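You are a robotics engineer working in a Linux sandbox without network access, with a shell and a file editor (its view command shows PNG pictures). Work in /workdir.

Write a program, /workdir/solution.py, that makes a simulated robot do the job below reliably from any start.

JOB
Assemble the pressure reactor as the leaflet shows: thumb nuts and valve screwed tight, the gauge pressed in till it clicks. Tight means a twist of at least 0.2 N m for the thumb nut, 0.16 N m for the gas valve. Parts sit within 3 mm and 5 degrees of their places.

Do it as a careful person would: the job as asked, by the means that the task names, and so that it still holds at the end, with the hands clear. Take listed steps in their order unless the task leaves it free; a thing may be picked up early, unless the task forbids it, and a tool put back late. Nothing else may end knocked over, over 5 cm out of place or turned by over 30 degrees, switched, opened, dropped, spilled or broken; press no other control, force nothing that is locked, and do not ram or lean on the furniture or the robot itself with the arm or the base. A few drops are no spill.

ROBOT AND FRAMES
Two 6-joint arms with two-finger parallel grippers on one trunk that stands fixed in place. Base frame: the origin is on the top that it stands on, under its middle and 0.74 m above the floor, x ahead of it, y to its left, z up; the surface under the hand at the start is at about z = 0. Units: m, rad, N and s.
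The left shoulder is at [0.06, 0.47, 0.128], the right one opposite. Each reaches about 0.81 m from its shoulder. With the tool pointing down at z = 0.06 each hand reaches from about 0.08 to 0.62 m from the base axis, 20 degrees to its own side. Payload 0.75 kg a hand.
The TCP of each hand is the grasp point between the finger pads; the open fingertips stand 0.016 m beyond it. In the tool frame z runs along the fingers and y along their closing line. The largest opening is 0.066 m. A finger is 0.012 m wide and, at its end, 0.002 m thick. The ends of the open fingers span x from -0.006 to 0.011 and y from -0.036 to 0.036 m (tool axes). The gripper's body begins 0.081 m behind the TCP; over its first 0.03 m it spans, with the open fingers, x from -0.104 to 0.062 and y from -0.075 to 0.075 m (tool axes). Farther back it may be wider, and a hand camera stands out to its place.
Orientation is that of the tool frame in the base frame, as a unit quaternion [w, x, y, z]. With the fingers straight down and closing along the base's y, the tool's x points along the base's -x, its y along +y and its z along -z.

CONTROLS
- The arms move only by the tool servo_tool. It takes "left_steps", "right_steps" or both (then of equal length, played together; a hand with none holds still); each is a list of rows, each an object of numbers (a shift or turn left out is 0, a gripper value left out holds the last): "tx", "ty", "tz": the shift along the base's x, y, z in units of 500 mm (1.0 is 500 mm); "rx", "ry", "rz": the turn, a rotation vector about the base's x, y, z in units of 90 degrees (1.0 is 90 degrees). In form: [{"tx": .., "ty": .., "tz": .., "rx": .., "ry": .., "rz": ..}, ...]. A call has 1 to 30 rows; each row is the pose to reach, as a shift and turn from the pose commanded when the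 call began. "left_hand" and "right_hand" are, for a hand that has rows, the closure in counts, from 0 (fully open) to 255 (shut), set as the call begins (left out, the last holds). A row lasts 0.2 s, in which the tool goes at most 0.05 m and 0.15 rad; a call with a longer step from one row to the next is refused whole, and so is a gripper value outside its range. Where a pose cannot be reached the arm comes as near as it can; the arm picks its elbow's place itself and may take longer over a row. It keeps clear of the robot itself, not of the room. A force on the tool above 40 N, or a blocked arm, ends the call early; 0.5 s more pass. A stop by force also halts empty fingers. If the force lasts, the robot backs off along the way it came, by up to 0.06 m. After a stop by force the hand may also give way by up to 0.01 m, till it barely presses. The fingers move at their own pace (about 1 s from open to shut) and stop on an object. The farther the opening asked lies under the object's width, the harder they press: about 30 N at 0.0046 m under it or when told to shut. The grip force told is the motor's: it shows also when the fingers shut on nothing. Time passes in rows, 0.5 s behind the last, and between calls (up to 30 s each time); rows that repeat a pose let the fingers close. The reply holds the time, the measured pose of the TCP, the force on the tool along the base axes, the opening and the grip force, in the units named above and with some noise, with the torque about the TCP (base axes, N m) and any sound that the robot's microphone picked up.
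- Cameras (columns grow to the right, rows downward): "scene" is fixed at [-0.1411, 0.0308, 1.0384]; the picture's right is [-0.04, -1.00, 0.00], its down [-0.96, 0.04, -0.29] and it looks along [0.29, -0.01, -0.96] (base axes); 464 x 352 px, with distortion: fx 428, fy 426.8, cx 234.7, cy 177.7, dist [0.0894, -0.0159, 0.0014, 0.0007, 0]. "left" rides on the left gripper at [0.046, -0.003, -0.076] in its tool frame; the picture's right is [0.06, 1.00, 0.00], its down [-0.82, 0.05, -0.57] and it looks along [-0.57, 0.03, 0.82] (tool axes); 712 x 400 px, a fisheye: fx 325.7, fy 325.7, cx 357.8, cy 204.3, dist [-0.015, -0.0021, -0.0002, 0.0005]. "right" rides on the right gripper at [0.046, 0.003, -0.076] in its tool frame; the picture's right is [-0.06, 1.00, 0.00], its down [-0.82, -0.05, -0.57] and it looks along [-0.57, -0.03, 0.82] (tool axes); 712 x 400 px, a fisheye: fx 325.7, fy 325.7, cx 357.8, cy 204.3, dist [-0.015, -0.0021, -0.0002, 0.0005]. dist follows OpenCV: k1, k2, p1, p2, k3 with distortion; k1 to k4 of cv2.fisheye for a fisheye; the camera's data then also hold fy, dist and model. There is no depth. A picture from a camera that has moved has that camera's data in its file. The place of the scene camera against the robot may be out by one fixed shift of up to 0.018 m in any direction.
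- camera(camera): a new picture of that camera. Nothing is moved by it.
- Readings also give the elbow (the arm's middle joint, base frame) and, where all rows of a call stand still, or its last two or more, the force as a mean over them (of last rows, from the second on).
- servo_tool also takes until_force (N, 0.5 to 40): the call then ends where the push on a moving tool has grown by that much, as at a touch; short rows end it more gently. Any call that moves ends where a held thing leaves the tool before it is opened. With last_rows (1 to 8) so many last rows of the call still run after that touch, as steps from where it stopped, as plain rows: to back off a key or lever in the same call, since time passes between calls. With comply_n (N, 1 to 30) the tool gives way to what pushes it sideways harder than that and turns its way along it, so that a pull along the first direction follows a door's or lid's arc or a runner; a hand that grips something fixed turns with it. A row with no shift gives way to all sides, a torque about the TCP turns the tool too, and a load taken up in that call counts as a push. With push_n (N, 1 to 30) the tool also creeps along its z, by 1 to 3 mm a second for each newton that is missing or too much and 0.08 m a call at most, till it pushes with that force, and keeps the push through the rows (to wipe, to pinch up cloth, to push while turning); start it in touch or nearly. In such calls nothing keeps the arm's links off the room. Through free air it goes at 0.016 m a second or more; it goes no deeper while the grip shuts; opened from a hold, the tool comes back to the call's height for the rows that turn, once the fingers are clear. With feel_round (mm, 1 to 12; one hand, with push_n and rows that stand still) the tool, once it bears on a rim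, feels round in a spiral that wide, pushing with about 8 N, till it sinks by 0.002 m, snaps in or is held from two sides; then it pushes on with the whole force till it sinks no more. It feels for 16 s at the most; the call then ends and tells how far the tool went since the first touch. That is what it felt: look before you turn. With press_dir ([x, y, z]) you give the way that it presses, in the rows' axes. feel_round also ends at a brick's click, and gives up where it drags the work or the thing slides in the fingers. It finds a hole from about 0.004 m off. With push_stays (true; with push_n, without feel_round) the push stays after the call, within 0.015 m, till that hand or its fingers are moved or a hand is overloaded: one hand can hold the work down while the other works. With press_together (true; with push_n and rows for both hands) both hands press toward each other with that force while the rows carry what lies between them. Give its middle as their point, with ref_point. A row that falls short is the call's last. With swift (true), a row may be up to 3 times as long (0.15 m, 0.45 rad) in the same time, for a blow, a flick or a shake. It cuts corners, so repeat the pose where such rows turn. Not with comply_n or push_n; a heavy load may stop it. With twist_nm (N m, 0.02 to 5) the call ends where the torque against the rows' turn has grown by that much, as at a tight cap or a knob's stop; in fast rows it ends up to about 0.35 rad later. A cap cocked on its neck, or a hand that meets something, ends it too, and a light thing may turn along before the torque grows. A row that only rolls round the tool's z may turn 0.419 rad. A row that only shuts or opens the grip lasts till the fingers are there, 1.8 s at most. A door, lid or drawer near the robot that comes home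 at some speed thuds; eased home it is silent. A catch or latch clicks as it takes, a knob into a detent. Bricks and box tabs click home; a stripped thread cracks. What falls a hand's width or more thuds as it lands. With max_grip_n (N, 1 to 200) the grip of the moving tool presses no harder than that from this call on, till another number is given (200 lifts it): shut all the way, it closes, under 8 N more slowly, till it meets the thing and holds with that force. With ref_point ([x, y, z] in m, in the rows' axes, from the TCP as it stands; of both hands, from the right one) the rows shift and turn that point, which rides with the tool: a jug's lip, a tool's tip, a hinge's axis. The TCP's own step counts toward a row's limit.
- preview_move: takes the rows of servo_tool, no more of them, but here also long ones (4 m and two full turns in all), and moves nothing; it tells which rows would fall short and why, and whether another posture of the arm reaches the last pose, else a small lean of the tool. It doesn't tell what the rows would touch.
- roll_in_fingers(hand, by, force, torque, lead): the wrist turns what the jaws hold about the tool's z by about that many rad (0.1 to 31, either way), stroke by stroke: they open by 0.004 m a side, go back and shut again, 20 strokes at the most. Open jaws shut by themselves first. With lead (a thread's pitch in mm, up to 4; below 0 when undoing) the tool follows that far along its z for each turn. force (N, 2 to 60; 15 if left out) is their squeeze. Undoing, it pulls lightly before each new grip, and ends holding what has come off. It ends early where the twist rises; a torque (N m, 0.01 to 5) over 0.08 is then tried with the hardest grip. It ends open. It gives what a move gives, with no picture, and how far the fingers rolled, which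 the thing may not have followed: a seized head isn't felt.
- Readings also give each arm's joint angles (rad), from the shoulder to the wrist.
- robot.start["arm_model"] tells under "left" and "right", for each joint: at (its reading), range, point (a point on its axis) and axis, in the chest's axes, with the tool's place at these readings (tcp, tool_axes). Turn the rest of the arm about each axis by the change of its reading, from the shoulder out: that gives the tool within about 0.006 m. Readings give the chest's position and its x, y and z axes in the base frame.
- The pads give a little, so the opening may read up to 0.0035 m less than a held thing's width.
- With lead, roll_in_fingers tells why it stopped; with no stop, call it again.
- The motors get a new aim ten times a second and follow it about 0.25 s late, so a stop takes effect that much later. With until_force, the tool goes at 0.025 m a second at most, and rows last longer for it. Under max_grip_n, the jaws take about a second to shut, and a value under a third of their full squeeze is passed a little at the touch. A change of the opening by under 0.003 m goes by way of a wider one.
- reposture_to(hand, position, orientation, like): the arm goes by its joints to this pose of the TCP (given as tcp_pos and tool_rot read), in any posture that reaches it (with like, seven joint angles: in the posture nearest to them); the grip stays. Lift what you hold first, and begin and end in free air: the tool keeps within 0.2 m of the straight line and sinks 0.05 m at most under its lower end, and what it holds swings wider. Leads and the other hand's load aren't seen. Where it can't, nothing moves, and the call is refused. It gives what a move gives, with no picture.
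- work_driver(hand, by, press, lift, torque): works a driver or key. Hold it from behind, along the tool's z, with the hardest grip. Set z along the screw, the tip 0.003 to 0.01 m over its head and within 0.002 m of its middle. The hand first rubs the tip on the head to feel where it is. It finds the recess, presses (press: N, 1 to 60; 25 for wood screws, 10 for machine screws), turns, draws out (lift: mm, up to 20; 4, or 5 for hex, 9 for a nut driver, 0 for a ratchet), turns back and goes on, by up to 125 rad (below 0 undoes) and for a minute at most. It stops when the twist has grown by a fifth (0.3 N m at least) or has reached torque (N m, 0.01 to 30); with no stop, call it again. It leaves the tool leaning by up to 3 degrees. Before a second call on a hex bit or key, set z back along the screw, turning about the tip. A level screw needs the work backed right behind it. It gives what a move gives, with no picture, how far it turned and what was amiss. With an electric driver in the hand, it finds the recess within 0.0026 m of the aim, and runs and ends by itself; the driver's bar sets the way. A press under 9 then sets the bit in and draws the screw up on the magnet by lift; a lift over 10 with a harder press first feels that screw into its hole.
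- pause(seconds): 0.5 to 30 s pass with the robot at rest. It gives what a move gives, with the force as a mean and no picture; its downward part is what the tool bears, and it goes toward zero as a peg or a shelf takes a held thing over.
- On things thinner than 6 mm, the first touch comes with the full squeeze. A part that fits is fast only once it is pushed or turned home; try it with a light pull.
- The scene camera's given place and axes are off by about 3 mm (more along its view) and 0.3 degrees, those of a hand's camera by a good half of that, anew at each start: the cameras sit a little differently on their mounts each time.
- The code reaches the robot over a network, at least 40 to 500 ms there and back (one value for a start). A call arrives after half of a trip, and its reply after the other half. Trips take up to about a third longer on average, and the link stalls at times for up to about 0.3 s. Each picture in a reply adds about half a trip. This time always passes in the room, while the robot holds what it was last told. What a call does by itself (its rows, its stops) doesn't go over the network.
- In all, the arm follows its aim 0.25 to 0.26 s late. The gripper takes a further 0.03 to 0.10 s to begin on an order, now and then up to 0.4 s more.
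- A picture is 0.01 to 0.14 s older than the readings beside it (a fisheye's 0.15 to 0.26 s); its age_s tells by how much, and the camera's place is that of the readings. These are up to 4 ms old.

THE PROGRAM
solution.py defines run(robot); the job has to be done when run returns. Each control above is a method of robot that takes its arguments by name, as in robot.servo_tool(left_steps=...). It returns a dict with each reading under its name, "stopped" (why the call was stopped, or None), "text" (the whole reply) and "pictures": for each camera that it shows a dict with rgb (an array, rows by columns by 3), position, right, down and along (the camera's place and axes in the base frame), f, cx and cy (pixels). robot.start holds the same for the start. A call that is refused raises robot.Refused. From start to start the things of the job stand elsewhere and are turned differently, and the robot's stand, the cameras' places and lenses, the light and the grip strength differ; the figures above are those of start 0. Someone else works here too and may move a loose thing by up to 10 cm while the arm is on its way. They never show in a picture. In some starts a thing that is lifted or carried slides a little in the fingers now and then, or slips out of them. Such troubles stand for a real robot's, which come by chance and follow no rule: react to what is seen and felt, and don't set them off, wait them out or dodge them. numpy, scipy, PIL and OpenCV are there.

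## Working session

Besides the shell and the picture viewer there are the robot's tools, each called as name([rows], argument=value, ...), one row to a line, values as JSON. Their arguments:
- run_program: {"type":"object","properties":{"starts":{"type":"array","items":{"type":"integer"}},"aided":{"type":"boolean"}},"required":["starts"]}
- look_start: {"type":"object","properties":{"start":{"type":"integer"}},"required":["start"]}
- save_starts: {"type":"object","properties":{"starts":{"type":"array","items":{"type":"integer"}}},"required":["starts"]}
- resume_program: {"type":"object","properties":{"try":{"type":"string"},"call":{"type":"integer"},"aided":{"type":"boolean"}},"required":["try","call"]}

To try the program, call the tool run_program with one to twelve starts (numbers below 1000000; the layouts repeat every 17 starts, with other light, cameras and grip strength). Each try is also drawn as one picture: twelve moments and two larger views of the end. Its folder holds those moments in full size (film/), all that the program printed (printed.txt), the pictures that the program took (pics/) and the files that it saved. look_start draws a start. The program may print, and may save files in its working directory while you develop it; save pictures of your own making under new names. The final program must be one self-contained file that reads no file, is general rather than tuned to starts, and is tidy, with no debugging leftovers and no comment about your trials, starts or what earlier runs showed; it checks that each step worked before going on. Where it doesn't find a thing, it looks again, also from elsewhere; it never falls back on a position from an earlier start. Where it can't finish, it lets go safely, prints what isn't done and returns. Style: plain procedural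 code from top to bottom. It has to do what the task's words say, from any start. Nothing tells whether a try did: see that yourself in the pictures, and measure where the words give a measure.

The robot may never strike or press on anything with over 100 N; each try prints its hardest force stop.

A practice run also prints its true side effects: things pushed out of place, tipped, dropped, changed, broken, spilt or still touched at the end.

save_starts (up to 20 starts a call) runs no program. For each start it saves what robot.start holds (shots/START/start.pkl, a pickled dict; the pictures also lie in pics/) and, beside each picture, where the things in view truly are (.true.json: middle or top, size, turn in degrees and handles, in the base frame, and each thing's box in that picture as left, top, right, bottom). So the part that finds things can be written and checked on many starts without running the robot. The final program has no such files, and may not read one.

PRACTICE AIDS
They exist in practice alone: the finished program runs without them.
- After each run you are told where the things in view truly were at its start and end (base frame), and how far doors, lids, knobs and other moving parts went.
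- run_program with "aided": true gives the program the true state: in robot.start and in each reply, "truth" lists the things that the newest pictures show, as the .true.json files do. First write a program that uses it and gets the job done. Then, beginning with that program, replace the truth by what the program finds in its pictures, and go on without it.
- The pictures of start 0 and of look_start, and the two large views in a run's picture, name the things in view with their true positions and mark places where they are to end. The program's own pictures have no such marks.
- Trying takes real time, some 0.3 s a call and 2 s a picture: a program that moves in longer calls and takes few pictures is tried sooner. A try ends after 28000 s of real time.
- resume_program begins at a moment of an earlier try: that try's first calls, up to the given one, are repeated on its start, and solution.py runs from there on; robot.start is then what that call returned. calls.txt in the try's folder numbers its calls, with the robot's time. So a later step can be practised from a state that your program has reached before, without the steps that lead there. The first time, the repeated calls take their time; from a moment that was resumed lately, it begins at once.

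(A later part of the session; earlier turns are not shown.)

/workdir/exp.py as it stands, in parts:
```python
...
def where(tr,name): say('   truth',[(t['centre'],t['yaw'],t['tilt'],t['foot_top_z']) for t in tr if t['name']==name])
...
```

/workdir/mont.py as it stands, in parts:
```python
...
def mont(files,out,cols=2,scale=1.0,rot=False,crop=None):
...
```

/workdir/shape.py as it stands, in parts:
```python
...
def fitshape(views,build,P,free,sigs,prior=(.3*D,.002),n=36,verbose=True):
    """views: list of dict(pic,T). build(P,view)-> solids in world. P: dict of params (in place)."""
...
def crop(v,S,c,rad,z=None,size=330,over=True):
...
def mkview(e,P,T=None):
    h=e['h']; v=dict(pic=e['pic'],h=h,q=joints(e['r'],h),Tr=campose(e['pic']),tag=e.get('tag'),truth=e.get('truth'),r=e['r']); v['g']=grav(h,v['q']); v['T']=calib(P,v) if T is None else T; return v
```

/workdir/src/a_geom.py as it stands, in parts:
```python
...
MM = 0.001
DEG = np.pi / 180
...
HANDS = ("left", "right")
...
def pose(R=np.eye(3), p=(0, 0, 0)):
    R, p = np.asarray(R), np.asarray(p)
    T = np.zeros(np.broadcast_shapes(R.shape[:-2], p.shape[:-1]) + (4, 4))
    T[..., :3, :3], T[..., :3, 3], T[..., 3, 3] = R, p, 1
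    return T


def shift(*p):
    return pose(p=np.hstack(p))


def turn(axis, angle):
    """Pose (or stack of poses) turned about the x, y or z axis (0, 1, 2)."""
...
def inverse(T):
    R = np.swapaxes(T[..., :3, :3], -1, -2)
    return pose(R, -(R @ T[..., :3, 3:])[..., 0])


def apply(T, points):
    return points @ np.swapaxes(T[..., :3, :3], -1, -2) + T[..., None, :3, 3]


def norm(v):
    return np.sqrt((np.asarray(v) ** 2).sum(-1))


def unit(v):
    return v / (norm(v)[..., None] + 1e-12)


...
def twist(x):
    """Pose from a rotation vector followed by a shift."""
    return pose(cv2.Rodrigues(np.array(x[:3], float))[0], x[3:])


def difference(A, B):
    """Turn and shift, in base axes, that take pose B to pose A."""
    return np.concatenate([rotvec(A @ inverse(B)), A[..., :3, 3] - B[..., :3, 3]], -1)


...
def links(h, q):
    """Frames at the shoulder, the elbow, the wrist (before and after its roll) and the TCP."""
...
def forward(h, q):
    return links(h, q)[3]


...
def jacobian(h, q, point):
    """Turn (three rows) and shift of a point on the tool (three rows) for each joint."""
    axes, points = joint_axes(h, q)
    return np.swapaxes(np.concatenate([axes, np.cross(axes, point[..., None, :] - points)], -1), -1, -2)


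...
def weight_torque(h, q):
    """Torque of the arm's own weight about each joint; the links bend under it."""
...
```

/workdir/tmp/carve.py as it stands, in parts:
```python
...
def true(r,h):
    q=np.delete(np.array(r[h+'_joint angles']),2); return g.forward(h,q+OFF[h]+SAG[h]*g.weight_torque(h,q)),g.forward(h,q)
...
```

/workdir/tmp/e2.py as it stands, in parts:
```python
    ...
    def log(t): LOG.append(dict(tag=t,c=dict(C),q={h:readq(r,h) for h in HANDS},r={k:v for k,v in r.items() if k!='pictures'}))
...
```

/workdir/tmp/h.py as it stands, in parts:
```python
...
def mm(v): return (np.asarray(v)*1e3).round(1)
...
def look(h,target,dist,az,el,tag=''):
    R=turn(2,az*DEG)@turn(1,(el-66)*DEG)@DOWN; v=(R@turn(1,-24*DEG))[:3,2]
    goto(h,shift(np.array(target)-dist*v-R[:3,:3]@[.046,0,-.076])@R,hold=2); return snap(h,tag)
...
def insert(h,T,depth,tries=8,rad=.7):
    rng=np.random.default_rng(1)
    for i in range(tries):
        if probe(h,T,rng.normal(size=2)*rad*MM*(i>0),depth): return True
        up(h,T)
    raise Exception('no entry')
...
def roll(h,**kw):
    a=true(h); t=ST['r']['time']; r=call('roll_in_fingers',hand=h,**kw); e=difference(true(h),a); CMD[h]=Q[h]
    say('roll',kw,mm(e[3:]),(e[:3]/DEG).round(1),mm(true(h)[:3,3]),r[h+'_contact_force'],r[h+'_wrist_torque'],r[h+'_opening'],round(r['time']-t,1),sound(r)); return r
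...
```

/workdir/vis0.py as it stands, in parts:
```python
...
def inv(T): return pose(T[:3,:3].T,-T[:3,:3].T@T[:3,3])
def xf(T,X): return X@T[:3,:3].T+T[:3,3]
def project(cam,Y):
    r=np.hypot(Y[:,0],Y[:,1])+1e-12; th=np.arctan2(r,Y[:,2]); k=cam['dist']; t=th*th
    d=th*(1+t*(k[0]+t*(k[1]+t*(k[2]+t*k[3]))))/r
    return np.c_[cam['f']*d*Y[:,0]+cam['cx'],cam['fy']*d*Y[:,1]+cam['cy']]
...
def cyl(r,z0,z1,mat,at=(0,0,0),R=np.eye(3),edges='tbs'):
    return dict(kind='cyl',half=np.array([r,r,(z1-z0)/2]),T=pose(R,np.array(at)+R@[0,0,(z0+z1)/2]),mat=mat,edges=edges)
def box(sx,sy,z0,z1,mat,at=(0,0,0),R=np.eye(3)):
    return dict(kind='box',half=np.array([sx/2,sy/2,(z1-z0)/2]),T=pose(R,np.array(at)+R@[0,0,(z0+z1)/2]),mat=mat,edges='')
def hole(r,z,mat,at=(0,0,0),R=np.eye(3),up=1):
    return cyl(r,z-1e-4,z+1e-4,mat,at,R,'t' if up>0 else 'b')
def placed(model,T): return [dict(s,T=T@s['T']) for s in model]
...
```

View /workdir/tmp/m.png

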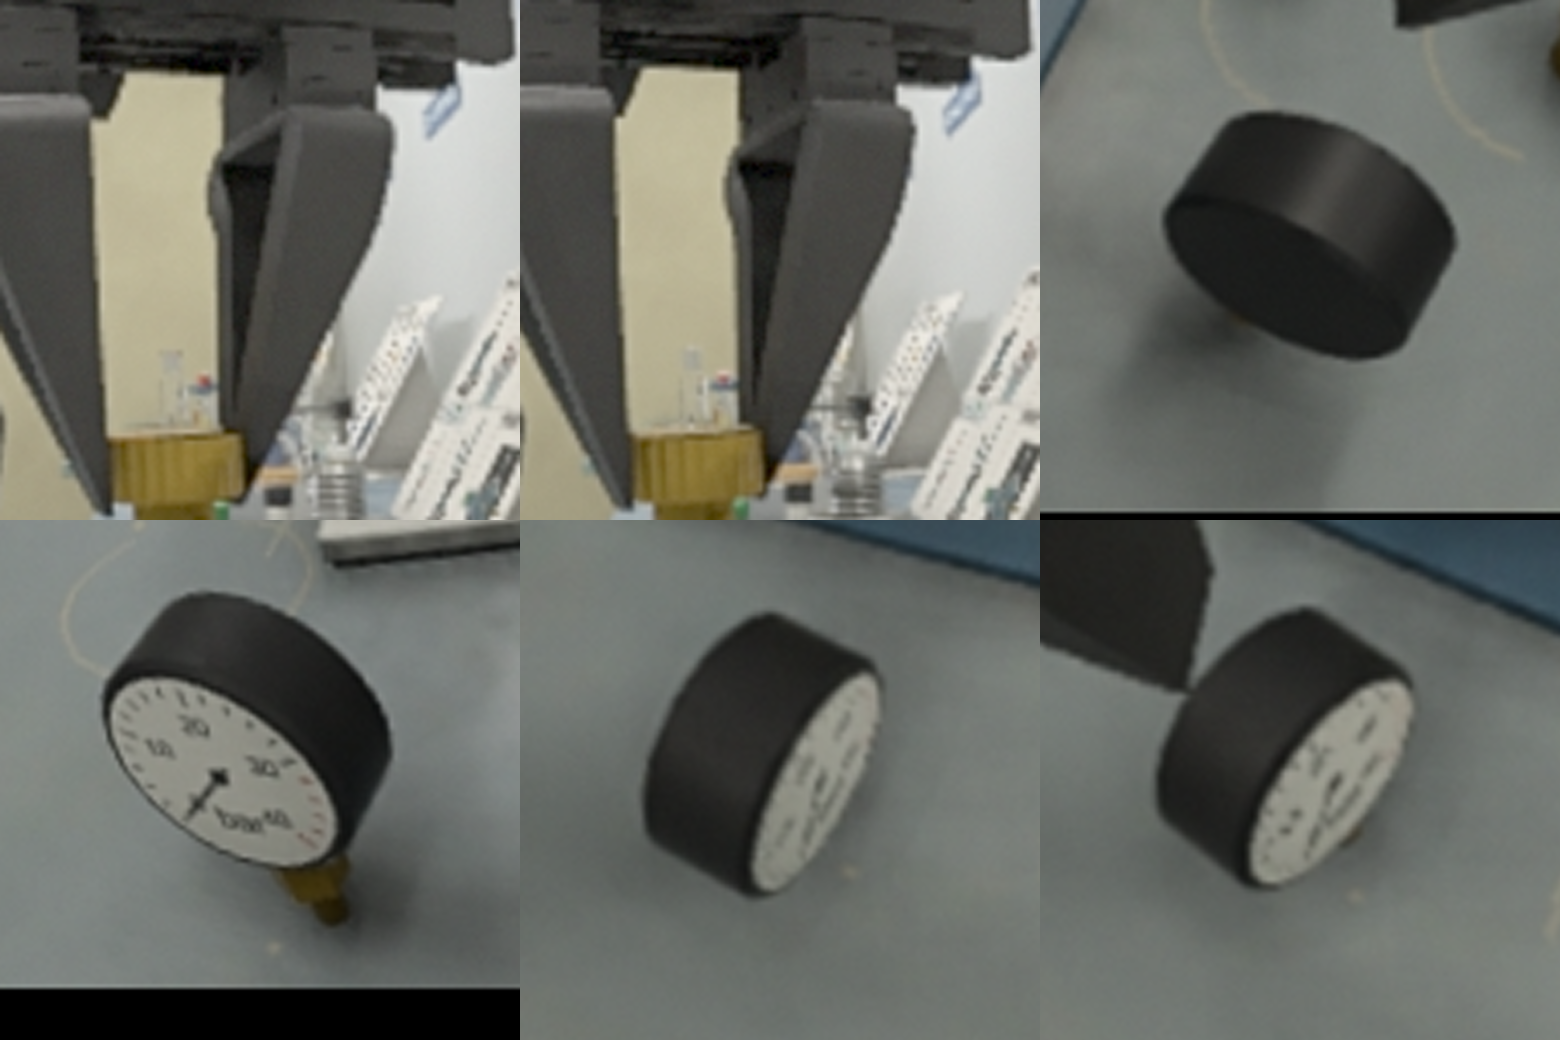

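```bash
cd /workdir; cat > tmp/sh.py <<'EOF'
import sys; sys.path.insert(0,'.')
from shape import *
views,P=pickle.load(open('tmp/sh4.pkl','rb'))
print({k:round(v*(1/D if k.startswith('a_') else 1e3),2) for k,v in P.items() if not k.startswith(('a_l','a_r','left','right'))})
def rz(a): return rv([0,0,a])
def valve(P,v):
    T=pose(rz(P['a_v']),[P['vx'],P['vy'],0]); Ry=rv([0,np.pi/2,0])
    return placed([cyl(P['sr'],0,P['b0'],0),box(P['bw'],P['bw'],P['b0'],P['b1'],0),cyl(P['cr'],P['b1'],P['c1'],0),hole(P['hr'],P['c1'],0),cyl(P['kr'],P['k0'],P['k1'],0,(0,0,P['kz']),Ry)],T)
def near(c,dmax):
    o=[]
    for v in views:
        Y=xf(inv(v['T']),np.array([c])); u=project(v['pic'],Y)[0]
        if np.linalg.norm(Y)<dmax and (260<u[0]<450 and 30<u[1]<370 or (60<u[0]<650 and 30<u[1]<110)): o.append(v)
    return o
cl=[mkview(e,P) for e in pickle.load(open('runs/028_start4/log.pkl','rb'))]
Q=dict(P,a_v=-113*D,vx=.3631,vy=.0354,sr=.01,b0=.012,b1=.043,bw=.026,cr=.0095,c1=.06,hr=.005,kr=.009,k0=.022,k1=.029,kz=.028)
fitshape(cl,valve,Q,['a_v'],[6,4,3,2],prior=(.3*D,.003),verbose=False)
fitshape(cl,valve,Q,['a_v','sr','b0','b1','cr','hr','kr','k0','k1','kz','bw'],[3,2,2,1.5,1,1],prior=(.3*D,.003))
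ims=[crop(v,valve(Q,v),[.361,.031,.03],.04,size=420)[::-1,::-1] for v in cl]
def gauge(P,v):
    T=pose(rz(P['a_g']),[P['gx'],P['gy'],0]); Rx=rv([np.pi/2,0,0])
    return placed([cyl(P['r1'],0,P['z1'],0),cyl(P['r2'],P['z1'],.027,0),cyl(P['gr'],-P['gt'],P['gt'],0,(0,0,P['gz']),Rx)],T)
gv=near([.159,.083,.04],.4); Q=dict(P,a_g=-10*D,gx=.159,gy=.083,r1=.004,z1=.014,r2=.0075,gr=.025,gt=.011,gz=.05)
fitshape(gv,gauge,Q,['a_g','gx','gy','r1','z1','r2','gr','gt','gz'],[3,2,2,1.5,1,1],prior=(.03*D,.0003))
gv.sort(key=lambda v:(v['T'][2,3]-.04)/np.linalg.norm(v['T'][:2,3]-[.159,.083]))
ims+=[crop(v,gauge(Q,v),[.159,.083,.035],.045,size=420)[::-1,::-1] for v in gv[:3]]
def nut(P,v): return placed([cyl(P['nr'],P['n0'],P['n1'],0),cyl(P['ns'],0,P['n0'],0)],pose(p=[P['nx'],P['ny'],0]))
nv=near([.187,-.017,.02],.36); Q=dict(P,nx=.187,ny=-.017,nr=.013,n0=.019,n1=.031,ns=.0075)
fitshape(nv,nut,Q,['nx','ny','nr','n0','n1','ns'],[3,2,2,1.5,1,1],prior=(.03*D,.0003))
nv.sort(key=lambda v:(v['T'][2,3]-.04)/np.linalg.norm(v['T'][:2,3]-[.187,-.017]))
ims+=[crop(v,nut(Q,v),[.187,-.017,.016],.025,size=420)[::-1,::-1] for v in nv[:2]]
mont.mont(ims,'tmp/m.png',4,1)
EOF
python3 tmp/sh.py
```

```text
{'x': np.float64(286.88), 'y': np.float64(90.55), 'a_y': np.float64(0.1), 'pw': np.float64(130.07), 'pz': np.float64(8.08), 'br': np.float64(43.9), 'bz': np.float64(79.45), 'nr': np.float64(30.88), 'fr': np.float64(51.87), 'f0': np.float64(97.24), 'f1': np.float64(110.27), 'ir': np.float64(22.49), 'sd': np.float64(28.87), 'sr': np.float64(3.0), 'sz': np.float64(137.94), 'hx': np.float64(276.31), 'hy': np.float64(284.88), 'a_h': np.float64(-84.06), 'hr': np.float64(51.94), 'h0': np.float64(18.87), 'h1': np.float64(27.2), 'kr': np.float64(24.01), 'k1': np.float64(42.81), 'hd': np.float64(29.11), 'hh': np.float64(4.28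), 'tr': np.float64(2.64), 't1': np.float64(56.73), 'gx': np.float64(166.42), 'gy': np.float64(273.39), 'gr': np.float64(28.96), 'gi': np.float64(20.56), 'g0': np.float64(24.99), 'g1': np.float64(29.79), 'b1x': np.float64(267.11), 'b1y': np.float64(-110.03), 'a_b1': np.float64(-89.84), 'b2x': np.float64(231.34), 'b2y': np.float64(280.18), 'a_b2': np.float64(-83.96), 'bw': np.float64(129.17), 'bl': np.float64(219.45), 'bt': np.float64(9.97), 'b0': np.float64(9.1), 'Lx': np.float64(381.24), 'Ly': np.float64(97.75), 'Lr': np.float64(21.99), 'Li': np.float64(17.88), 'Lh': np.float64(89.23)}
rms 0.47 a_v=-112.50(0.19) sr=8.16(0.26) b0=14.35(0.43) b1=43.31(0.16) cr=8.82(0.07) hr=5.32(0.13) kr=9.15(0.08) k0=22.10(0.29) k1=28.36(0.28) kz=31.85(0.27) bw=24.97(0.20)
rms 0.38 a_g=-9.67(0.17) gx=160.52(0.09) gy=82.93(0.10) r1=3.90(0.27) z1=12.49(0.80) r2=7.76(0.16) gr=24.73(0.03) gt=10.53(0.05) gz=48.83(0.16)
rms 0.53 nx=188.86(0.11) ny=-17.13(0.12) nr=12.16(0.05) n0=16.75(0.49) n1=30.22(0.28) ns=7.93(0.19)
```

View /workdir/tmp/m.png

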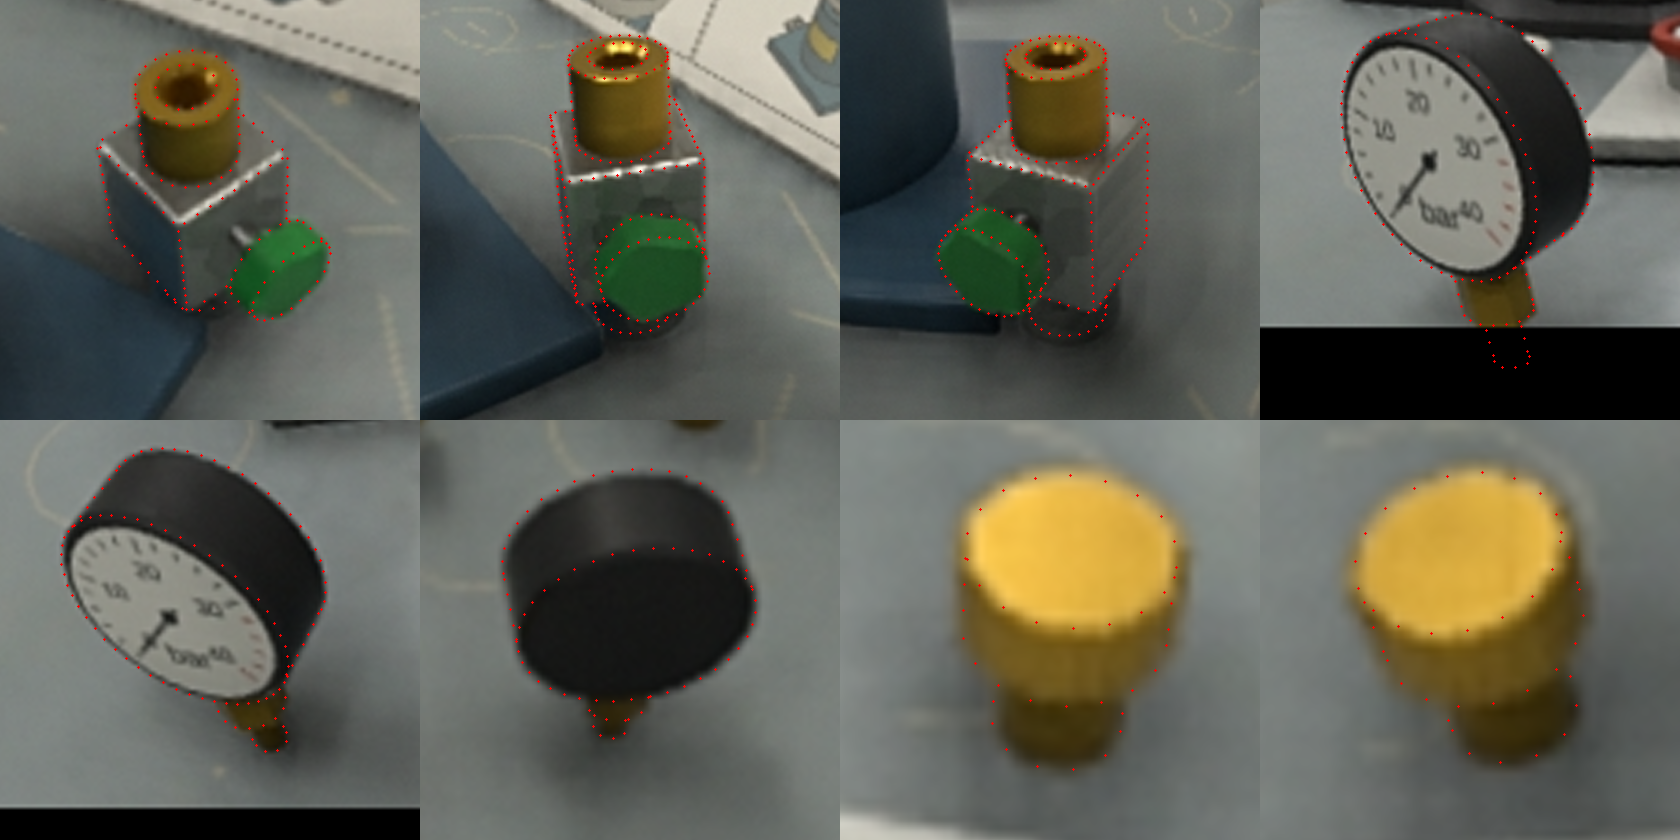

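```bash
cd /workdir
python3 - <<'EOF'
import json,glob,pickle,numpy as np
seen={}
for f in glob.glob('shots/*/pics/*.true.json'):
    for t in json.load(open(f)): seen.setdefault(t['name'],set()).add(tuple(t['size']))
print(seen)
for s in range(17):
    r=pickle.load(open('shots/%d/start.pkl'%s,'rb')); print(s,r['left_tcp_pos'],r['right_tcp_pos'],np.abs(r['left_tool_rot']).round(1),np.abs(r['right_tool_rot']).round(1))
p=r['pictures']['left']; print({k:v for k,v in p.items() if k!='rgb'})
L=pickle.load(open('runs/003_start4/log.pkl','rb'))
for e in L[:16]: print(e['h'],np.round(e['pic']['position'],2),np.round(e['pic']['along'],2),np.round(e['r'][e['h']+'_joint angles'],1))
C=pickle.load(open('tmp/cal4.pkl','rb')); print(type(C),len(C),type(C[0]))
EOF
```

```text
Traceback (most recent call last):
  File "<stdin>", line 4, in <module>
TypeError: string indices must be integers, not 'str'
```

```bash
cd /workdir; python3 - <<'EOF'
import json,glob,pickle,numpy as np
seen={}
for f in glob.glob('shots/*/pics/*.true.json'):
    for t in json.load(open(f))['things']: seen.setdefault(t['name'],set()).add(tuple(t['size']))
print(seen)
for s in range(17):
    r=pickle.load(open('shots/%d/start.pkl'%s,'rb')); print(s,np.round(r['left_tcp_pos'],2),np.round(r['right_tcp_pos'],2),np.abs(r['left_tool_rot']).round(1),np.abs(r['right_tool_rot']).round(1))
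p=r['pictures']['left']; print({k:v for k,v in p.items() if k!='rgb'})
L=pickle.load(open('runs/003_start4/log.pkl','rb'))
for e in L[:16]: print(e['h'],np.round(e['pic']['position'],2),np.round(e['pic']['along'],2),np.round(e['r'][e['h']+'_joint angles'],1))
C=pickle.load(open('tmp/cal4.pkl','rb')); print(type(C),len(C),type(C[0]))
EOF
```

```text
{'white liner': {(0.044, 0.044, 0.091)}, 'liner lid': {(0.044, 0.044, 0.015)}, 'red gasket': {(0.058, 0.057, 0.006)}, 'reactor head': {(0.104, 0.104, 0.042)}, 'thumb nut': {(0.026, 0.026, 0.031)}, 'gas valve': {(0.042, 0.026, 0.06)}, 'pressure gauge': {(0.05, 0.022, 0.075)}, 'parts board': {(0.13, 0.22, 0.031), (0.13, 0.22, 0.024)}, 'leaflet': {(0.42, 0.193, 0.265)}, 'yellow sample tube': {(0.01, 0.01, 0.178)}, 'green sample tube': {(0.01, 0.01, 0.178)}, 'red sample tube': {(0.01, 0.01, 0.178)}, 'blue sample tube': {(0.01, 0.01, 0.178)}, 'tube holder': {(0.08, 0.21, 0.052)}}
0 [0.3  0.18 0.3 ] [ 0.28 -0.08  0.27] [0. 0. 1. 0.] [0. 0. 1. 0.]
1 [0.28 0.07 0.27] [ 0.32 -0.16  0.28] [0. 0. 1. 0.] [0. 0. 1. 0.]
2 [0.3  0.29 0.33] [ 0.29 -0.04  0.27] [0. 0. 1. 0.] [0. 0. 1. 0.]
3 [0.33 0.13 0.27] [ 0.27 -0.1   0.3 ] [0. 0. 1. 0.] [0. 0. 1. 0.]
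4 [0.32 0.16 0.27] [ 0.28 -0.06  0.27] [0. 0. 1. 0.] [0. 0. 1. 0.]
5 [0.31 0.17 0.27] [ 0.32 -0.15  0.27] [0. 0. 1. 0.] [0. 0. 1. 0.]
6 [0.3  0.18 0.28] [ 0.28 -0.08  0.27] [0. 0. 1. 0.] [0. 0. 1. 0.]
7 [0.29 0.05 0.27] [ 0.36 -0.28  0.28] [0. 0. 1. 0.] [0. 0. 1. 0.]
8 [0.33 0.12 0.27] [ 0.27 -0.11  0.3 ] [0. 0. 1. 0.] [0. 0. 1. 0.]
9 [0.28 0.08 0.27] [ 0.3  -0.19  0.28] [0. 0. 1. 0.] [0. 0. 1. 0.]
10 [0.28 0.08 0.27] [ 0.32 -0.15  0.27] [0. 0. 1. 0.] [0. 0. 1. 0.]
11 [0.28 0.06 0.27] [ 0.25 -0.15  0.28] [0. 0. 1. 0.] [0. 0. 1. 0.]
12 [0.33 0.14 0.27] [ 0.3  -0.47  0.33] [0. 0. 1. 0.] [0. 0. 1. 0.]
13 [0.33 0.14 0.28] [ 0.28 -0.08  0.27] [0. 0. 1. 0.] [0. 0. 1. 0.]
14 [0.3  0.18 0.28] [ 0.28 -0.08  0.27] [0. 0. 1. 0.] [0. 0. 1. 0.]
15 [0.32 0.15 0.27] [ 0.27 -0.12  0.31] [0. 0. 1. 0.] [0. 0. 1. 0.]
16 [0.35 0.36 0.3 ] [ 0.4  -0.47  0.32] [0. 0. 1. 0.] [0. 0. 1. 0.]
{'position': array([0.3022, 0.3609, 0.3754]), 'right': array([-0.0588,  0.9982,  0.0055]), 'down': array([0.8216, 0.0452, 0.5682]), 'along': array([ 0.567 ,  0.038 , -0.8229]), 'f': 325.7, 'cx': 357.8, 'cy': 204.3, 'fy': 325.7, 'dist': array([-0.015 , -0.0021, -0.0002,  0.0005]), 'model': 'fisheye', 'age_s': 0.236}
left [0.32 0.33 0.34] [-0.03 -0.57 -0.82] [ 0.6 -0.1  0.   1.5  0.1  1.8 -0.9]
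left [0.35 0.24 0.34] [-0.25 -0.74 -0.62] [ 0.6  0.2  0.   1.2  0.4  1.9 -0.8]
left [ 0.1  -0.02  0.3 ] [ 0.49  0.25 -0.83] [1.4 0.4 0.  1.  0.  1.7 1.8]
left [0.3  0.17 0.26] [-0.21 -0.66 -0.72] [ 0.9  0.1  0.   1.5  0.1  1.4 -1. ]
left [0.25 0.28 0.3 ] [-0.09 -0.55 -0.83] [ 0.9 -0.2  0.   1.8 -0.   1.5 -0.9]
left [0.16 0.37 0.35] [ 0.16 -0.58 -0.8 ] [ 0.4 -0.5  0.   2.   0.5  1.9 -0.1]
left [0.19 0.18 0.27] [ 0.27 -0.61 -0.75] [ 1.1 -0.   0.   1.7  0.1  1.3 -0. ]
left [0.27 0.14 0.29] [ 0.32 -0.47 -0.82] [ 1.   0.3  0.   1.2  0.   1.6 -0. ]
left [ 0.12 -0.01  0.33] [ 0.43  0.27 -0.86] [1.3 0.4 0.  1.  0.1 1.7 1.9]
left [0.36 0.26 0.31] [-0.3  -0.65 -0.7 ] [ 0.5  0.3  0.   1.2  0.5  2.1 -0.6]
left [0.13 0.1  0.27] [ 0.22 -0.53 -0.81] [1.4 0.2 0.  1.4 0.  1.5 0.1]
left [0.38 0.19 0.28] [-0.5  -0.27 -0.82] [ 0.8  0.5  0.   1.   0.   2.  -1.3]
left [0.12 0.   0.31] [ 0.56  0.14 -0.81] [ 1.3  0.4  0.   1.1 -0.   1.7  1.6]
left [0.21 0.18 0.31] [ 0.32 -0.19 -0.93] [ 1.1  0.1  0.   1.4 -0.1  1.9  0.1]
left [0.14 0.1  0.33] [ 0.51 -0.18 -0.84] [1.3 0.2 0.  1.3 0.  1.7 0.8]
left [0.2  0.06 0.36] [ 0.11 -0.06 -0.99] [1.  0.3 0.  1.1 0.5 1.8 1.3]
<class 'list'> 32 <class 'tuple'>
```

```bash
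cd /workdir; cat > src/b_shapes.py <<'EOF'


# ---------------------------------------------------------------- shapes

BENCH, STEEL, WHITE, BLACK, BRASS, RED, GREEN, BLUE = range(8)
SOLID = np.dtype([("pose", float, (4, 4)), ("half", float, 3), ("flare", float, 4), ("round", bool),
                  ("bore", float), ("colour", int), ("edges", bool)])


def block(x, y, z, colour, place=np.eye(4), edges=True, flare=(0, 0, 0, 0)):
    """A box that spans the ranges x, y and z, in mm; flare leans its four sides."""
    low, high = np.array([x, y, z], float).T * MM
    return np.array([(place @ shift((low + high) / 2), (high - low) / 2, flare, False, 0, colour, edges)], SOLID)


def drum(radius, z, colour, place=np.eye(4), edges=True, bore=0):
    """A cylinder or tube along z, in mm."""
    solid = block((-radius, radius), (-radius, radius), z, colour, place, edges)
    solid["round"], solid["bore"] = True, bore * MM
    return solid


def joined(*shapes):
    return np.concatenate([np.zeros(0, SOLID), *shapes])


def placed(shape, T):
    shape = shape.copy()
    shape["pose"] = T @ shape["pose"]
    return shape


STUDS = [shift(x * 0.029, y * 0.029, 0) for x, y in ((1, 1), (-1, -1), (1, -1), (-1, 1))]
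SIDEWAYS = turn(1, np.pi / 2)
SHAPES = {
    "reactor": joined(block((-65, 65), (-65, 65), (0, 10), BLUE), drum(44, (10, 81.5), BLUE), drum(31, (81.5, 99), STEEL),
                      drum(52, (99, 112), STEEL, bore=22.5), *[drum(3.7, (112, 140), STEEL, T) for T in STUDS],
                      block((-14, 14), (-92, 92), (0, 17), STEEL, edges=False)),
    "liner": joined(drum(22, (0, 91), WHITE, bore=18), drum(18, (0, 5), WHITE, edges=False)),
    "lid": joined(drum(22, (6, 15), WHITE), drum(17.5, (0, 6), WHITE)),
    "gasket": drum(29, (0.5, 5.5), RED, bore=23.3),
    "head": joined(drum(52, (0, 9), STEEL), drum(26, (9, 23), STEEL), drum(9, (23, 31), STEEL, edges=False),
                   drum(4.5, (31, 42), STEEL), *[drum(4.3, (9, 9.1), BLACK, T) for T in STUDS]),
    "nut": joined(drum(12.6, (19, 31), BRASS), drum(8, (0, 19), BRASS)),
    "valve": joined(drum(9.2, (22, 29), GREEN, shift(0, 0, 0.0315) @ SIDEWAYS), drum(9, (44, 60), BRASS),
                    block((-12.6, 12.6), (-12.6, 12.6), (14, 43.6), STEEL), drum(9, (0, 14), STEEL)),
    "gauge": joined(drum(24.8, (-10.7, 10.7), BLACK, shift(0, 0, 0.05) @ SIDEWAYS), drum(7.6, (13, 26), BRASS),
                    drum(4, (0, 13), BRASS), drum(23, (10.7, 11), WHITE, shift(0, 0, 0.05) @ SIDEWAYS)),
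    "board": block((-110, 110), (-65, 65), (0, 12), WHITE),
}


def hand_shape(opening):
    finger = joined(block((-16, 20), (0, 14), (-50, 16), BLACK, edges=False, flare=(-0.39, -0.33, -0.36, 0)),
                    block((-26, 32), (0, 28), (-73, -50), BLACK, edges=False))
    mirrored = finger.copy()
    mirrored["pose"][:, 1, 3] *= -1
    mirrored["flare"] = finger["flare"][:, [0, 1, 3, 2]]
    return joined(placed(finger, shift(0, opening / 2, 0)), placed(mirrored, shift(0, -opening / 2, 0)),
                  block((-32, 30), (-75, 75), (-112, -73), BLACK, edges=False),
                  block((-118, -32), (-36, 36), (-190, -88), BLACK, edges=False), drum(38, (-230, -112), BLACK, edges=False))


def arm_shape(h, q):
    waist, elbow, wrist, _ = links(h, q)
    upper = waist @ turn(1, q[1])
    return joined(drum(35, (-30, 330), BLACK, upper, False), drum(35, (-60, 320), BLACK, elbow, False),
                  drum(75, (-128, 30), BLACK, waist, False))


def cast(solids, eye, directions):
    """How far each ray runs till it meets a solid, and which one it meets (-1: none)."""
    R, offset = solids["pose"][:, :3, :3], solids["pose"][:, :3, 3] - eye
    size = norm(solids["half"]) + np.abs(solids["flare"]).sum(1) * solids["half"][:, 2]
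    gap = (offset ** 2).sum(1) - size ** 2
    ray, k = np.nonzero(directions @ offset.T > np.where(gap > 0, np.sqrt(np.abs(gap)), -np.inf))
    o = -(offset[:, None] @ R)[k, 0]
    v = np.einsum("ni,nij->nj", directions[ray], R[k]) + 1e-12
    half, flare = solids["half"][k], solids["flare"][k]

    def outward(p):
        p = np.repeat(p, 2, 1) * [1, -1, 1, -1, 1, -1]
        p[:, :4] -= flare * p[:, 4:5]
        return p

    def circle(radius):
        a, b = (v[:, :2] ** 2).sum(1), (o[:, :2] * v[:, :2]).sum(1)
        root = np.sqrt(np.maximum(b * b - a * ((o[:, :2] ** 2).sum(1) - radius ** 2), 0))
        return (-b - root) / a, (-b + root) / a

    rate = outward(v)
    t = (np.repeat(half, 2, 1) - outward(o)) / rate
    enter, leave = circle(np.where(solids["round"][k], half[:, 0], 9))
    near = np.maximum(np.where(rate < 0, t, -np.inf).max(1), enter)
    far = np.minimum(np.where(rate > 0, t, np.inf).min(1), leave)
    enter, leave = circle(solids["bore"][k])
    near = np.where((near > enter) & (near < leave), leave, near)
    depth = np.full((len(directions), len(solids) + 1), np.inf)
    depth[ray, k + 1] = np.where((far > near) & (near > 0), near, np.inf)
    return depth.min(1), depth.argmin(1) - 1


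def outline(solids, eye, spacing):
    """Points on the edges and contours of solids as seen from the eye, and the edges' directions."""
    points, tangents = [np.zeros((0, 3))], [np.zeros((0, 3))]
    for solid in solids[solids["edges"]]:
        T, half = solid["pose"], solid["half"]
        o = (eye - T[:3, 3]) @ T[:3, :3]
        step, lines, p, t = spacing * norm(o), [], [], []
        if solid["round"]:
            for radius in (half[0], solid["bore"])[:1 + (solid["bore"] > 0)]:
                a = np.linspace(0, 2 * np.pi, int(np.clip(2 * np.pi * radius / step, 8, 72)), endpoint=False)
                ring = np.stack([np.cos(a), np.sin(a), 0 * a], 1)
                for side in (1, -1)[:1 + (half[2] > MM)]:
                    p.append(ring * radius + side * half * Z)
                    t.append(ring[:, [1, 0, 2]] * [-1, 1, 0])
            if norm(o[:2]) > 1.05 * half[0] and half[2] > MM:
                a = np.arctan2(o[1], o[0]) + np.array([1, -1]) * np.arccos(half[0] / norm(o[:2]))
                lines = [(2, np.array([np.cos(b), np.sin(b), 0])) for b in a]
        else:
            lines = [(k, np.roll([0, a, b], k)) for k in range(3) for a in (1, -1) for b in (1, -1)]
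        for k, middle in lines:
            n = int(np.clip(2 * half[k] / step, 2, 30))
            t.append(np.tile(np.eye(3)[k], (n, 1)))
            p.append((middle + t[-1] * ((2 * np.arange(n) + 1) / n - 1)[:, None]) * half)
        points.append(apply(T, np.vstack(p)))
        tangents.append(np.vstack(t) @ T[:3, :3].T)
    return np.vstack(points), np.vstack(tangents)


def distance(solids, points):
    """Distance from each point to the nearest solid; below zero inside it."""
    best = np.full(points.shape[:-1], 1.0)
    for solid in solids:
        p = (points - solid["pose"][:3, 3]) @ solid["pose"][:3, :3]
        out = np.abs(p) - solid["half"]
        if solid["round"]:
            radius = np.hypot(p[..., 0], p[..., 1])
            out[..., 0] = np.maximum(radius - solid["half"][0], solid["bore"] - radius if solid["bore"] else -1)
            out[..., 1] = -1
        best = np.minimum(best, norm(np.maximum(out, 0)) + np.minimum(out.max(-1), 0))
    return best
EOF
cat > src/c_camera.py <<'EOF'


# ---------------------------------------------------------------- cameras and calibration

# For each arm: joint offsets, sag under its own weight, turn and shift of the camera on its mount.
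DOUBT = np.r_[[3 * DEG] * 6, [0.15 * DEG] * 3, [0.2 * DEG] * 3, [1.5 * MM] * 3]
ERRORS = {h: np.zeros(15) for h in HANDS}
MOUNT, LENS = {}, {}


def bent(h, q, errors=None):
    """True joint angles for readings."""
    errors = ERRORS[h] if errors is None else errors
    return q + errors[:6] + weight_torque(h, q) * np.r_[0, errors[6:8], 0, errors[8], 0]


def camera_mount(h, errors=None):
    return MOUNT[h] @ twist((ERRORS[h] if errors is None else errors)[9:])


def camera_pose(h, q, errors=None):
    return forward(h, bent(h, q, errors)) @ camera_mount(h, errors)


def project(h, camera, points):
    lens, p = LENS[h], (points - camera[:3, 3]) @ camera[:3, :3]
    r = np.hypot(p[..., 0], p[..., 1]) + 1e-12
    angle = np.arctan2(r, p[..., 2])
    scale = angle * np.polyval([*lens["dist"][::-1], 1], np.minimum(angle, 1.6) ** 2) / r
    return p[..., :2] * scale[..., None] * [lens["f"], lens["fy"]] + [lens["cx"], lens["cy"]]


def rays(h, pixels):
    """Directions, in the camera's axes, in which pixels look."""
    lens = LENS[h]
    p = (pixels - [lens["cx"], lens["cy"]]) / [lens["f"], lens["fy"]]
    angle = r = norm(p) + 1e-12
    for _ in range(3):
        angle = r / np.polyval([*lens["dist"][::-1], 1], angle ** 2)
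    return np.concatenate([p * (np.sin(angle) / r)[..., None], np.cos(angle)[..., None]], -1)


def in_frame(h, pixels, margin=3):
    lens = LENS[h]
    inside = ((pixels > margin) & (pixels < np.array(lens["size"]) - 1 - margin)).all(-1)
    return inside & (norm(pixels - [lens["cx"], lens["cy"]]) < 1.05 * lens["f"] - margin)


def sample(image, pixels):
    flat = pixels.reshape(-1, 2).astype(np.float32)
    padded = np.vstack([flat, np.zeros((1024 - len(flat) % 1024, 2), np.float32)]).reshape(-1, 1024, 2)
    values = cv2.remap(image, padded, None, cv2.INTER_LINEAR, borderMode=cv2.BORDER_REPLICATE)
    return values.reshape(-1, *image.shape[2:])[:len(flat)].reshape(pixels.shape[:-1] + image.shape[2:]).astype(np.float32)


def robot_in(view):
    """The solids of both arms as they stood when the picture was taken."""
    h, shapes = view["hand"], []
    for side in HANDS:
        q = bent(side, view["q"][side])
        tool = view["pose"] @ inverse(camera_mount(h)) if side == h else forward(side, q)
        shapes += [placed(hand_shape(view["opening"][side]), tool), arm_shape(side, q)]
    return joined(*shapes)


def features(view):
    """Directions and descriptors of the picture's marks that are not on the robot."""
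    h, camera = view["hand"], view["pose"]
    grey = cv2.cvtColor(view["rgb"], cv2.COLOR_RGB2GRAY)
    marks, descriptors = cv2.SIFT_create(1200, contrastThreshold=0.015).detectAndCompute(grey, None)
    if len(marks) < 8:
        return np.zeros((0, 3)), np.zeros((0, 128), np.float32)
    pixels = cv2.KeyPoint_convert(marks).astype(float) - 0.25
    around = rays(h, pixels[:, None] + [[0, 0], [9, 0], [-9, 0], [0, 9], [0, -9]])
    hidden = cast(robot_in(view), camera[:3, 3], around.reshape(-1, 3) @ camera[:3, :3].T)[1].reshape(-1, 5).max(1) >= 0
    keep = ~hidden & in_frame(h, pixels, 6)
    return around[keep, 0], np.sqrt(descriptors / descriptors.sum(1, keepdims=True))[keep]


def matches(views):
    """Marks that two pictures share: the pictures' numbers and the two directions."""
    found, pairs = [features(view) for view in views], []
    for i, (a, first) in enumerate(found):
        for j, (b, second) in enumerate(found[:i]):
            if min(len(a), len(b)) < 8:
                continue
            likeness = first @ second.T
            best = likeness.argmax(1)
            top = 1 - np.partition(likeness, -2, 1)[:, -2:]
            good = np.flatnonzero((top[:, 1] < 0.6 * top[:, 0]) & (likeness.argmax(0)[best] == np.arange(len(a))))
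            good = good[np.argsort(top[good, 1] / top[good, 0])[:80]]
            pairs.append(np.c_[np.full(len(good), i), np.full(len(good), j), a[good], b[best[good]]])
    return np.vstack(pairs)


def calibrate(views):
    """Finds the arms' errors at which the rays to shared marks meet. Gives the number of marks that agree."""
    pairs = matches(views)
    i, j = pairs[:, :2].T.astype(int)
    hands = np.array([view["hand"] for view in views])
    q = np.array([view["q"][view["hand"]] for view in views])

    def misses(x):
        T = np.zeros((len(views), 4, 4))
        for h, errors in zip(HANDS, x.reshape(2, -1) * DOUBT):
            T[hands == h] = camera_pose(h, q[hands == h], errors)
        a, b = np.einsum("nij,nj->ni", T[i, :3, :3], pairs[:, 2:5]), np.einsum("nij,nj->ni", T[j, :3, :3], pairs[:, 5:])
        base = T[i, :3, 3] - T[j, :3, 3]
        across = np.cross(a, base)
        return (across * b).sum(1) / np.sqrt((across ** 2 + np.cross(b, base) ** 2).sum(1) + 1e-5) * LENS["left"]["f"]

    x = np.concatenate([ERRORS[h] / DOUBT for h in HANDS])
    for scale in (30, 20, 14, 10, 7, 5, 3, 2, 1.4, 1, 0.7, 0.5, 0.5, 0.5):
        miss = misses(x)
        J = np.stack([misses(x + 1e-4 * step) - miss for step in np.eye(len(x))], 1) / 1e-4
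        weight = 1 / (1 + (miss / scale) ** 2) ** 2 / (2 * scale) ** 2
        x = x - np.linalg.solve((J.T * weight) @ J + np.eye(len(x)), (J.T * weight) @ miss + x)
    ERRORS.update(zip(HANDS, x.reshape(2, -1) * DOUBT))
    for view in views:
        view["pose"] = camera_pose(view["hand"], view["q"][view["hand"]])
    return int((np.abs(misses(x)) < 1).sum())
EOF
cat > dev.py <<'EOF'
# dev loader: all src files in one namespace + log conversion
import glob,pickle,time,sys,json,mont
exec(compile(''.join(open(f).read() for f in sorted(glob.glob('/workdir/src/*.py'))),'/workdir/tmp/all.py','exec'))
open('/workdir/tmp/all.py','w').write(''.join(open(f).read() for f in sorted(glob.glob('/workdir/src/*.py'))))
np.set_printoptions(linewidth=200,suppress=True,precision=2)
def readq_(r,h):
    q=np.delete(np.array(r[h+'_joint angles']),2); w,x,y,z=r[h+'_tool_rot']
    T=pose(Rotation.from_quat([x,y,z,w]).as_matrix(),r[h+'_tcp_pos'])
    W=np.r_[[1/.0006]*3,[1/.0001]*3]; F=forward(h,q); J=jacobian(h,q,F[:3,3])
    return q+np.linalg.lstsq(np.vstack([J*W[:,None],np.eye(6)/.0003]),np.r_[difference(T,F)*W,np.zeros(6)],rcond=None)[0]
def given(p):
    u,_,v=np.linalg.svd(np.c_[p['right'],p['down'],p['along']]); return pose(u@v,p['position'])
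def oldviews(run):
    V=[]
    for e in pickle.load(open('/workdir/runs/%s/log.pkl'%run,'rb')):
        h=e['h']; p=e['pic']; q={s:readq_(e['r'],s) for s in HANDS}
        LENS[h]=dict({k:p[k] for k in('f','fy','cx','cy','dist')},size=p['rgb'].shape[1::-1])
        MOUNT.setdefault(h,inverse(forward(h,q[h]))@given(p))
        V.append(dict(hand=h,rgb=p['rgb'],q=q,opening={s:e['r'][s+'_opening'] for s in HANDS},pose=camera_pose(h,q[h]),truth=e.get('truth'),tag=e.get('tag'),given=given(p)))
    return V
def reset():
    MOUNT.clear()
    for h in HANDS: ERRORS[h]=np.zeros(15)
def crop(v,c,rad,S=None,size=400,others=None,cam=None):
    cam=v['pose'] if cam is None else cam; h=v['hand']; c=np.array(c); u=project(h,cam,c); r=rad/norm(c-cam[:3,3])*325; z=size/(2*r)
    M=np.array([[-z,0,size/2+z*u[0]],[0,-z,size/2+z*u[1]]]); im=cv2.warpAffine(np.ascontiguousarray(v['rgb'][:,:,::-1]),M,(size,size),flags=cv2.INTER_CUBIC)
    if S is not None and len(S):
        P,_=outline(S,cam[:3,3],.008); d=P-cam[:3,3]; A=S if others is None else joined(S,others); ok=cast(A,cam[:3,3],unit(d))[0]>norm(d)-.0005
        for x,y in project(h,cam,P[ok])*-z+M[:,2]:
            if 0<=x<size-1 and 0<=y<size-1: im[int(y):int(y)+2,int(x):int(x)+2]=(255,0,255)
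    return im
def show(ims,cols): mont.mont(ims,'/workdir/tmp/m.png',cols,1)
EOF
cat > tmp/t1.py <<'EOF'
import sys; sys.path.insert(0,'/workdir')
from dev import *
for s in(0,4,9):
    C=pickle.load(open('tmp/cal%d.pkl'%s,'rb'))
    for sub in(slice(None),slice(0,None,2)):
        reset(); A=oldviews('003_start%d'%s); V=A[sub]; t=time.time(); n=calibrate(V)
        print(s,len(V),n,round(time.time()-t,1))
        for h in HANDS: print('   ',ERRORS[h][:12]/DEG,ERRORS[h][12:]*1e3)
        e=np.array([difference(camera_pose(v['hand'],v['q'][v['hand']]),c[0]) for v,c in zip(A,C)]); m=np.median(e,0)
        print('    med',m[:3]/DEG,m[3:]*1e3,'mad',np.median(abs(e-m),0)*np.r_[[1/DEG]*3,[1e3]*3])
print(C[0])
print([(difference(camera_pose(v['hand'],v['q'][v['hand']],np.zeros(15)),v['given'])*1e3).round(1) for v in A[::5]])
EOF
python3 tmp/t1.py
```

```text
0 32 7859 16.3
    [-1.39 -0.21  0.59  2.95  0.99  3.14  0.08 -0.07 -0.09 -0.05 -0.12 -0.09] [-0.56  2.17  0.99]
    [-2.36  0.19 -0.11  6.68  1.01 -4.85  0.04 -0.07 -0.11 -0.01  0.04  0.  ] [0.18 0.52 0.56]
    med [0.04 0.62 0.36] [ 0.49  3.49 -2.36] mad [0.34 0.19 0.32 1.52 3.26 0.85]
0 16 2106 6.4
    [-1.39  0.57 -0.09  2.72  1.04  3.18  0.06 -0.01 -0.03 -0.14 -0.09 -0.06] [-0.97  0.62  1.24]
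    [-2.54  0.57 -0.17  6.66  0.56 -5.02  0.01  0.06  0.03 -0.01  0.12  0.06] [-0.06  0.58 -0.42]
    med [0.21 0.57 0.43] [ 1.75  2.18 -4.95] mad [0.49 0.21 0.38 1.63 3.99 1.01]
4 32 11559 15.3
    [ 0.18  0.25 -0.03 -0.86 -0.11 -2.3  -0.01  0.04 -0.01 -0.26 -0.04 -0.04] [1.43 1.27 1.14]
    [ 0.1   0.43 -0.18 -0.29  0.27  3.24 -0.01 -0.1   0.13  0.14  0.18  0.14] [0.   1.19 1.14]
    med [-0.14  0.21  0.1 ] [ 1.92  1.32 -1.77] mad [0.14 0.19 0.08 0.93 0.79 0.69]
4 16 2579 5.8
    [ 0.27  0.67 -0.46 -0.83  0.2  -2.21 -0.04  0.04  0.02 -0.22  0.04  0.03] [0.6  1.68 0.12]
    [ 0.14 -0.11  0.03 -0.3  -0.06  3.16  0.    0.05  0.04  0.03  0.05  0.05] [ 0.12 -0.09  0.81]
    med [0.08 0.08 0.12] [ 1.01 -0.9  -1.43] mad [0.14 0.28 0.08 1.28 1.07 1.26]
9 32 10927 14.6
    [ 0.47  0.27 -0.24 -1.26 -1.55 -3.33 -0.04 -0.09 -0.07 -0.09  0.12  0.11] [-0.33  1.68  3.39]
    [-0.45 -0.21 -0.47  0.89 -0.9  -0.54  0.01  0.06 -0.   -0.   -0.09 -0.08] [ 0.41 -1.01  1.24]
    med [-0.2  -0.14 -0.03] [ 5.1   0.71 -0.32] mad [0.19 0.29 0.05 1.36 0.91 0.9 ]
9 16 2330 5.0
    [ 0.33  0.75 -0.34 -1.24 -2.02 -3.72 -0.06 -0.04 -0.06 -0.12  0.1   0.09] [0.17 2.01 3.39]
    [-0.71 -0.27 -0.36  0.92 -0.9  -0.71  0.04  0.07  0.01  0.02 -0.16 -0.12] [ 0.13 -1.57  1.53]
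    med [-0.34 -0.11 -0.16] [ 7.38 -0.5  -1.82] mad [0.17 0.25 0.08 1.6  1.14 1.16]
(array([[ 0.99,  0.11, -0.04,  0.32],
       [ 0.07, -0.82, -0.57,  0.32],
       [-0.09,  0.56, -0.82,  0.34],
       [ 0.  ,  0.  ,  0.  ,  1.  ]]), np.float64(0.5265361647097885), np.int64(614))
[array([ 0., -0., -0.,  0.,  0.,  0.]), array([-0.6, -2.2, -2.3, -0.2,  0.1, -0. ]), array([ 0.3, -1.4, -1.9, -0.2, -0.2, -0.1]), array([-0.1, -1. , -2.1, -0.8, -0.3, -0.1]), array([1.5, 0.4, 0.8, 0.1, 0.3, 0.1]), array([ 0.5, -2.9,  1.4,  0.1,  0.6,  0.1]), array([ 0.6,  0.1,  1. , -0.1, -0.3,  0.1])]
```

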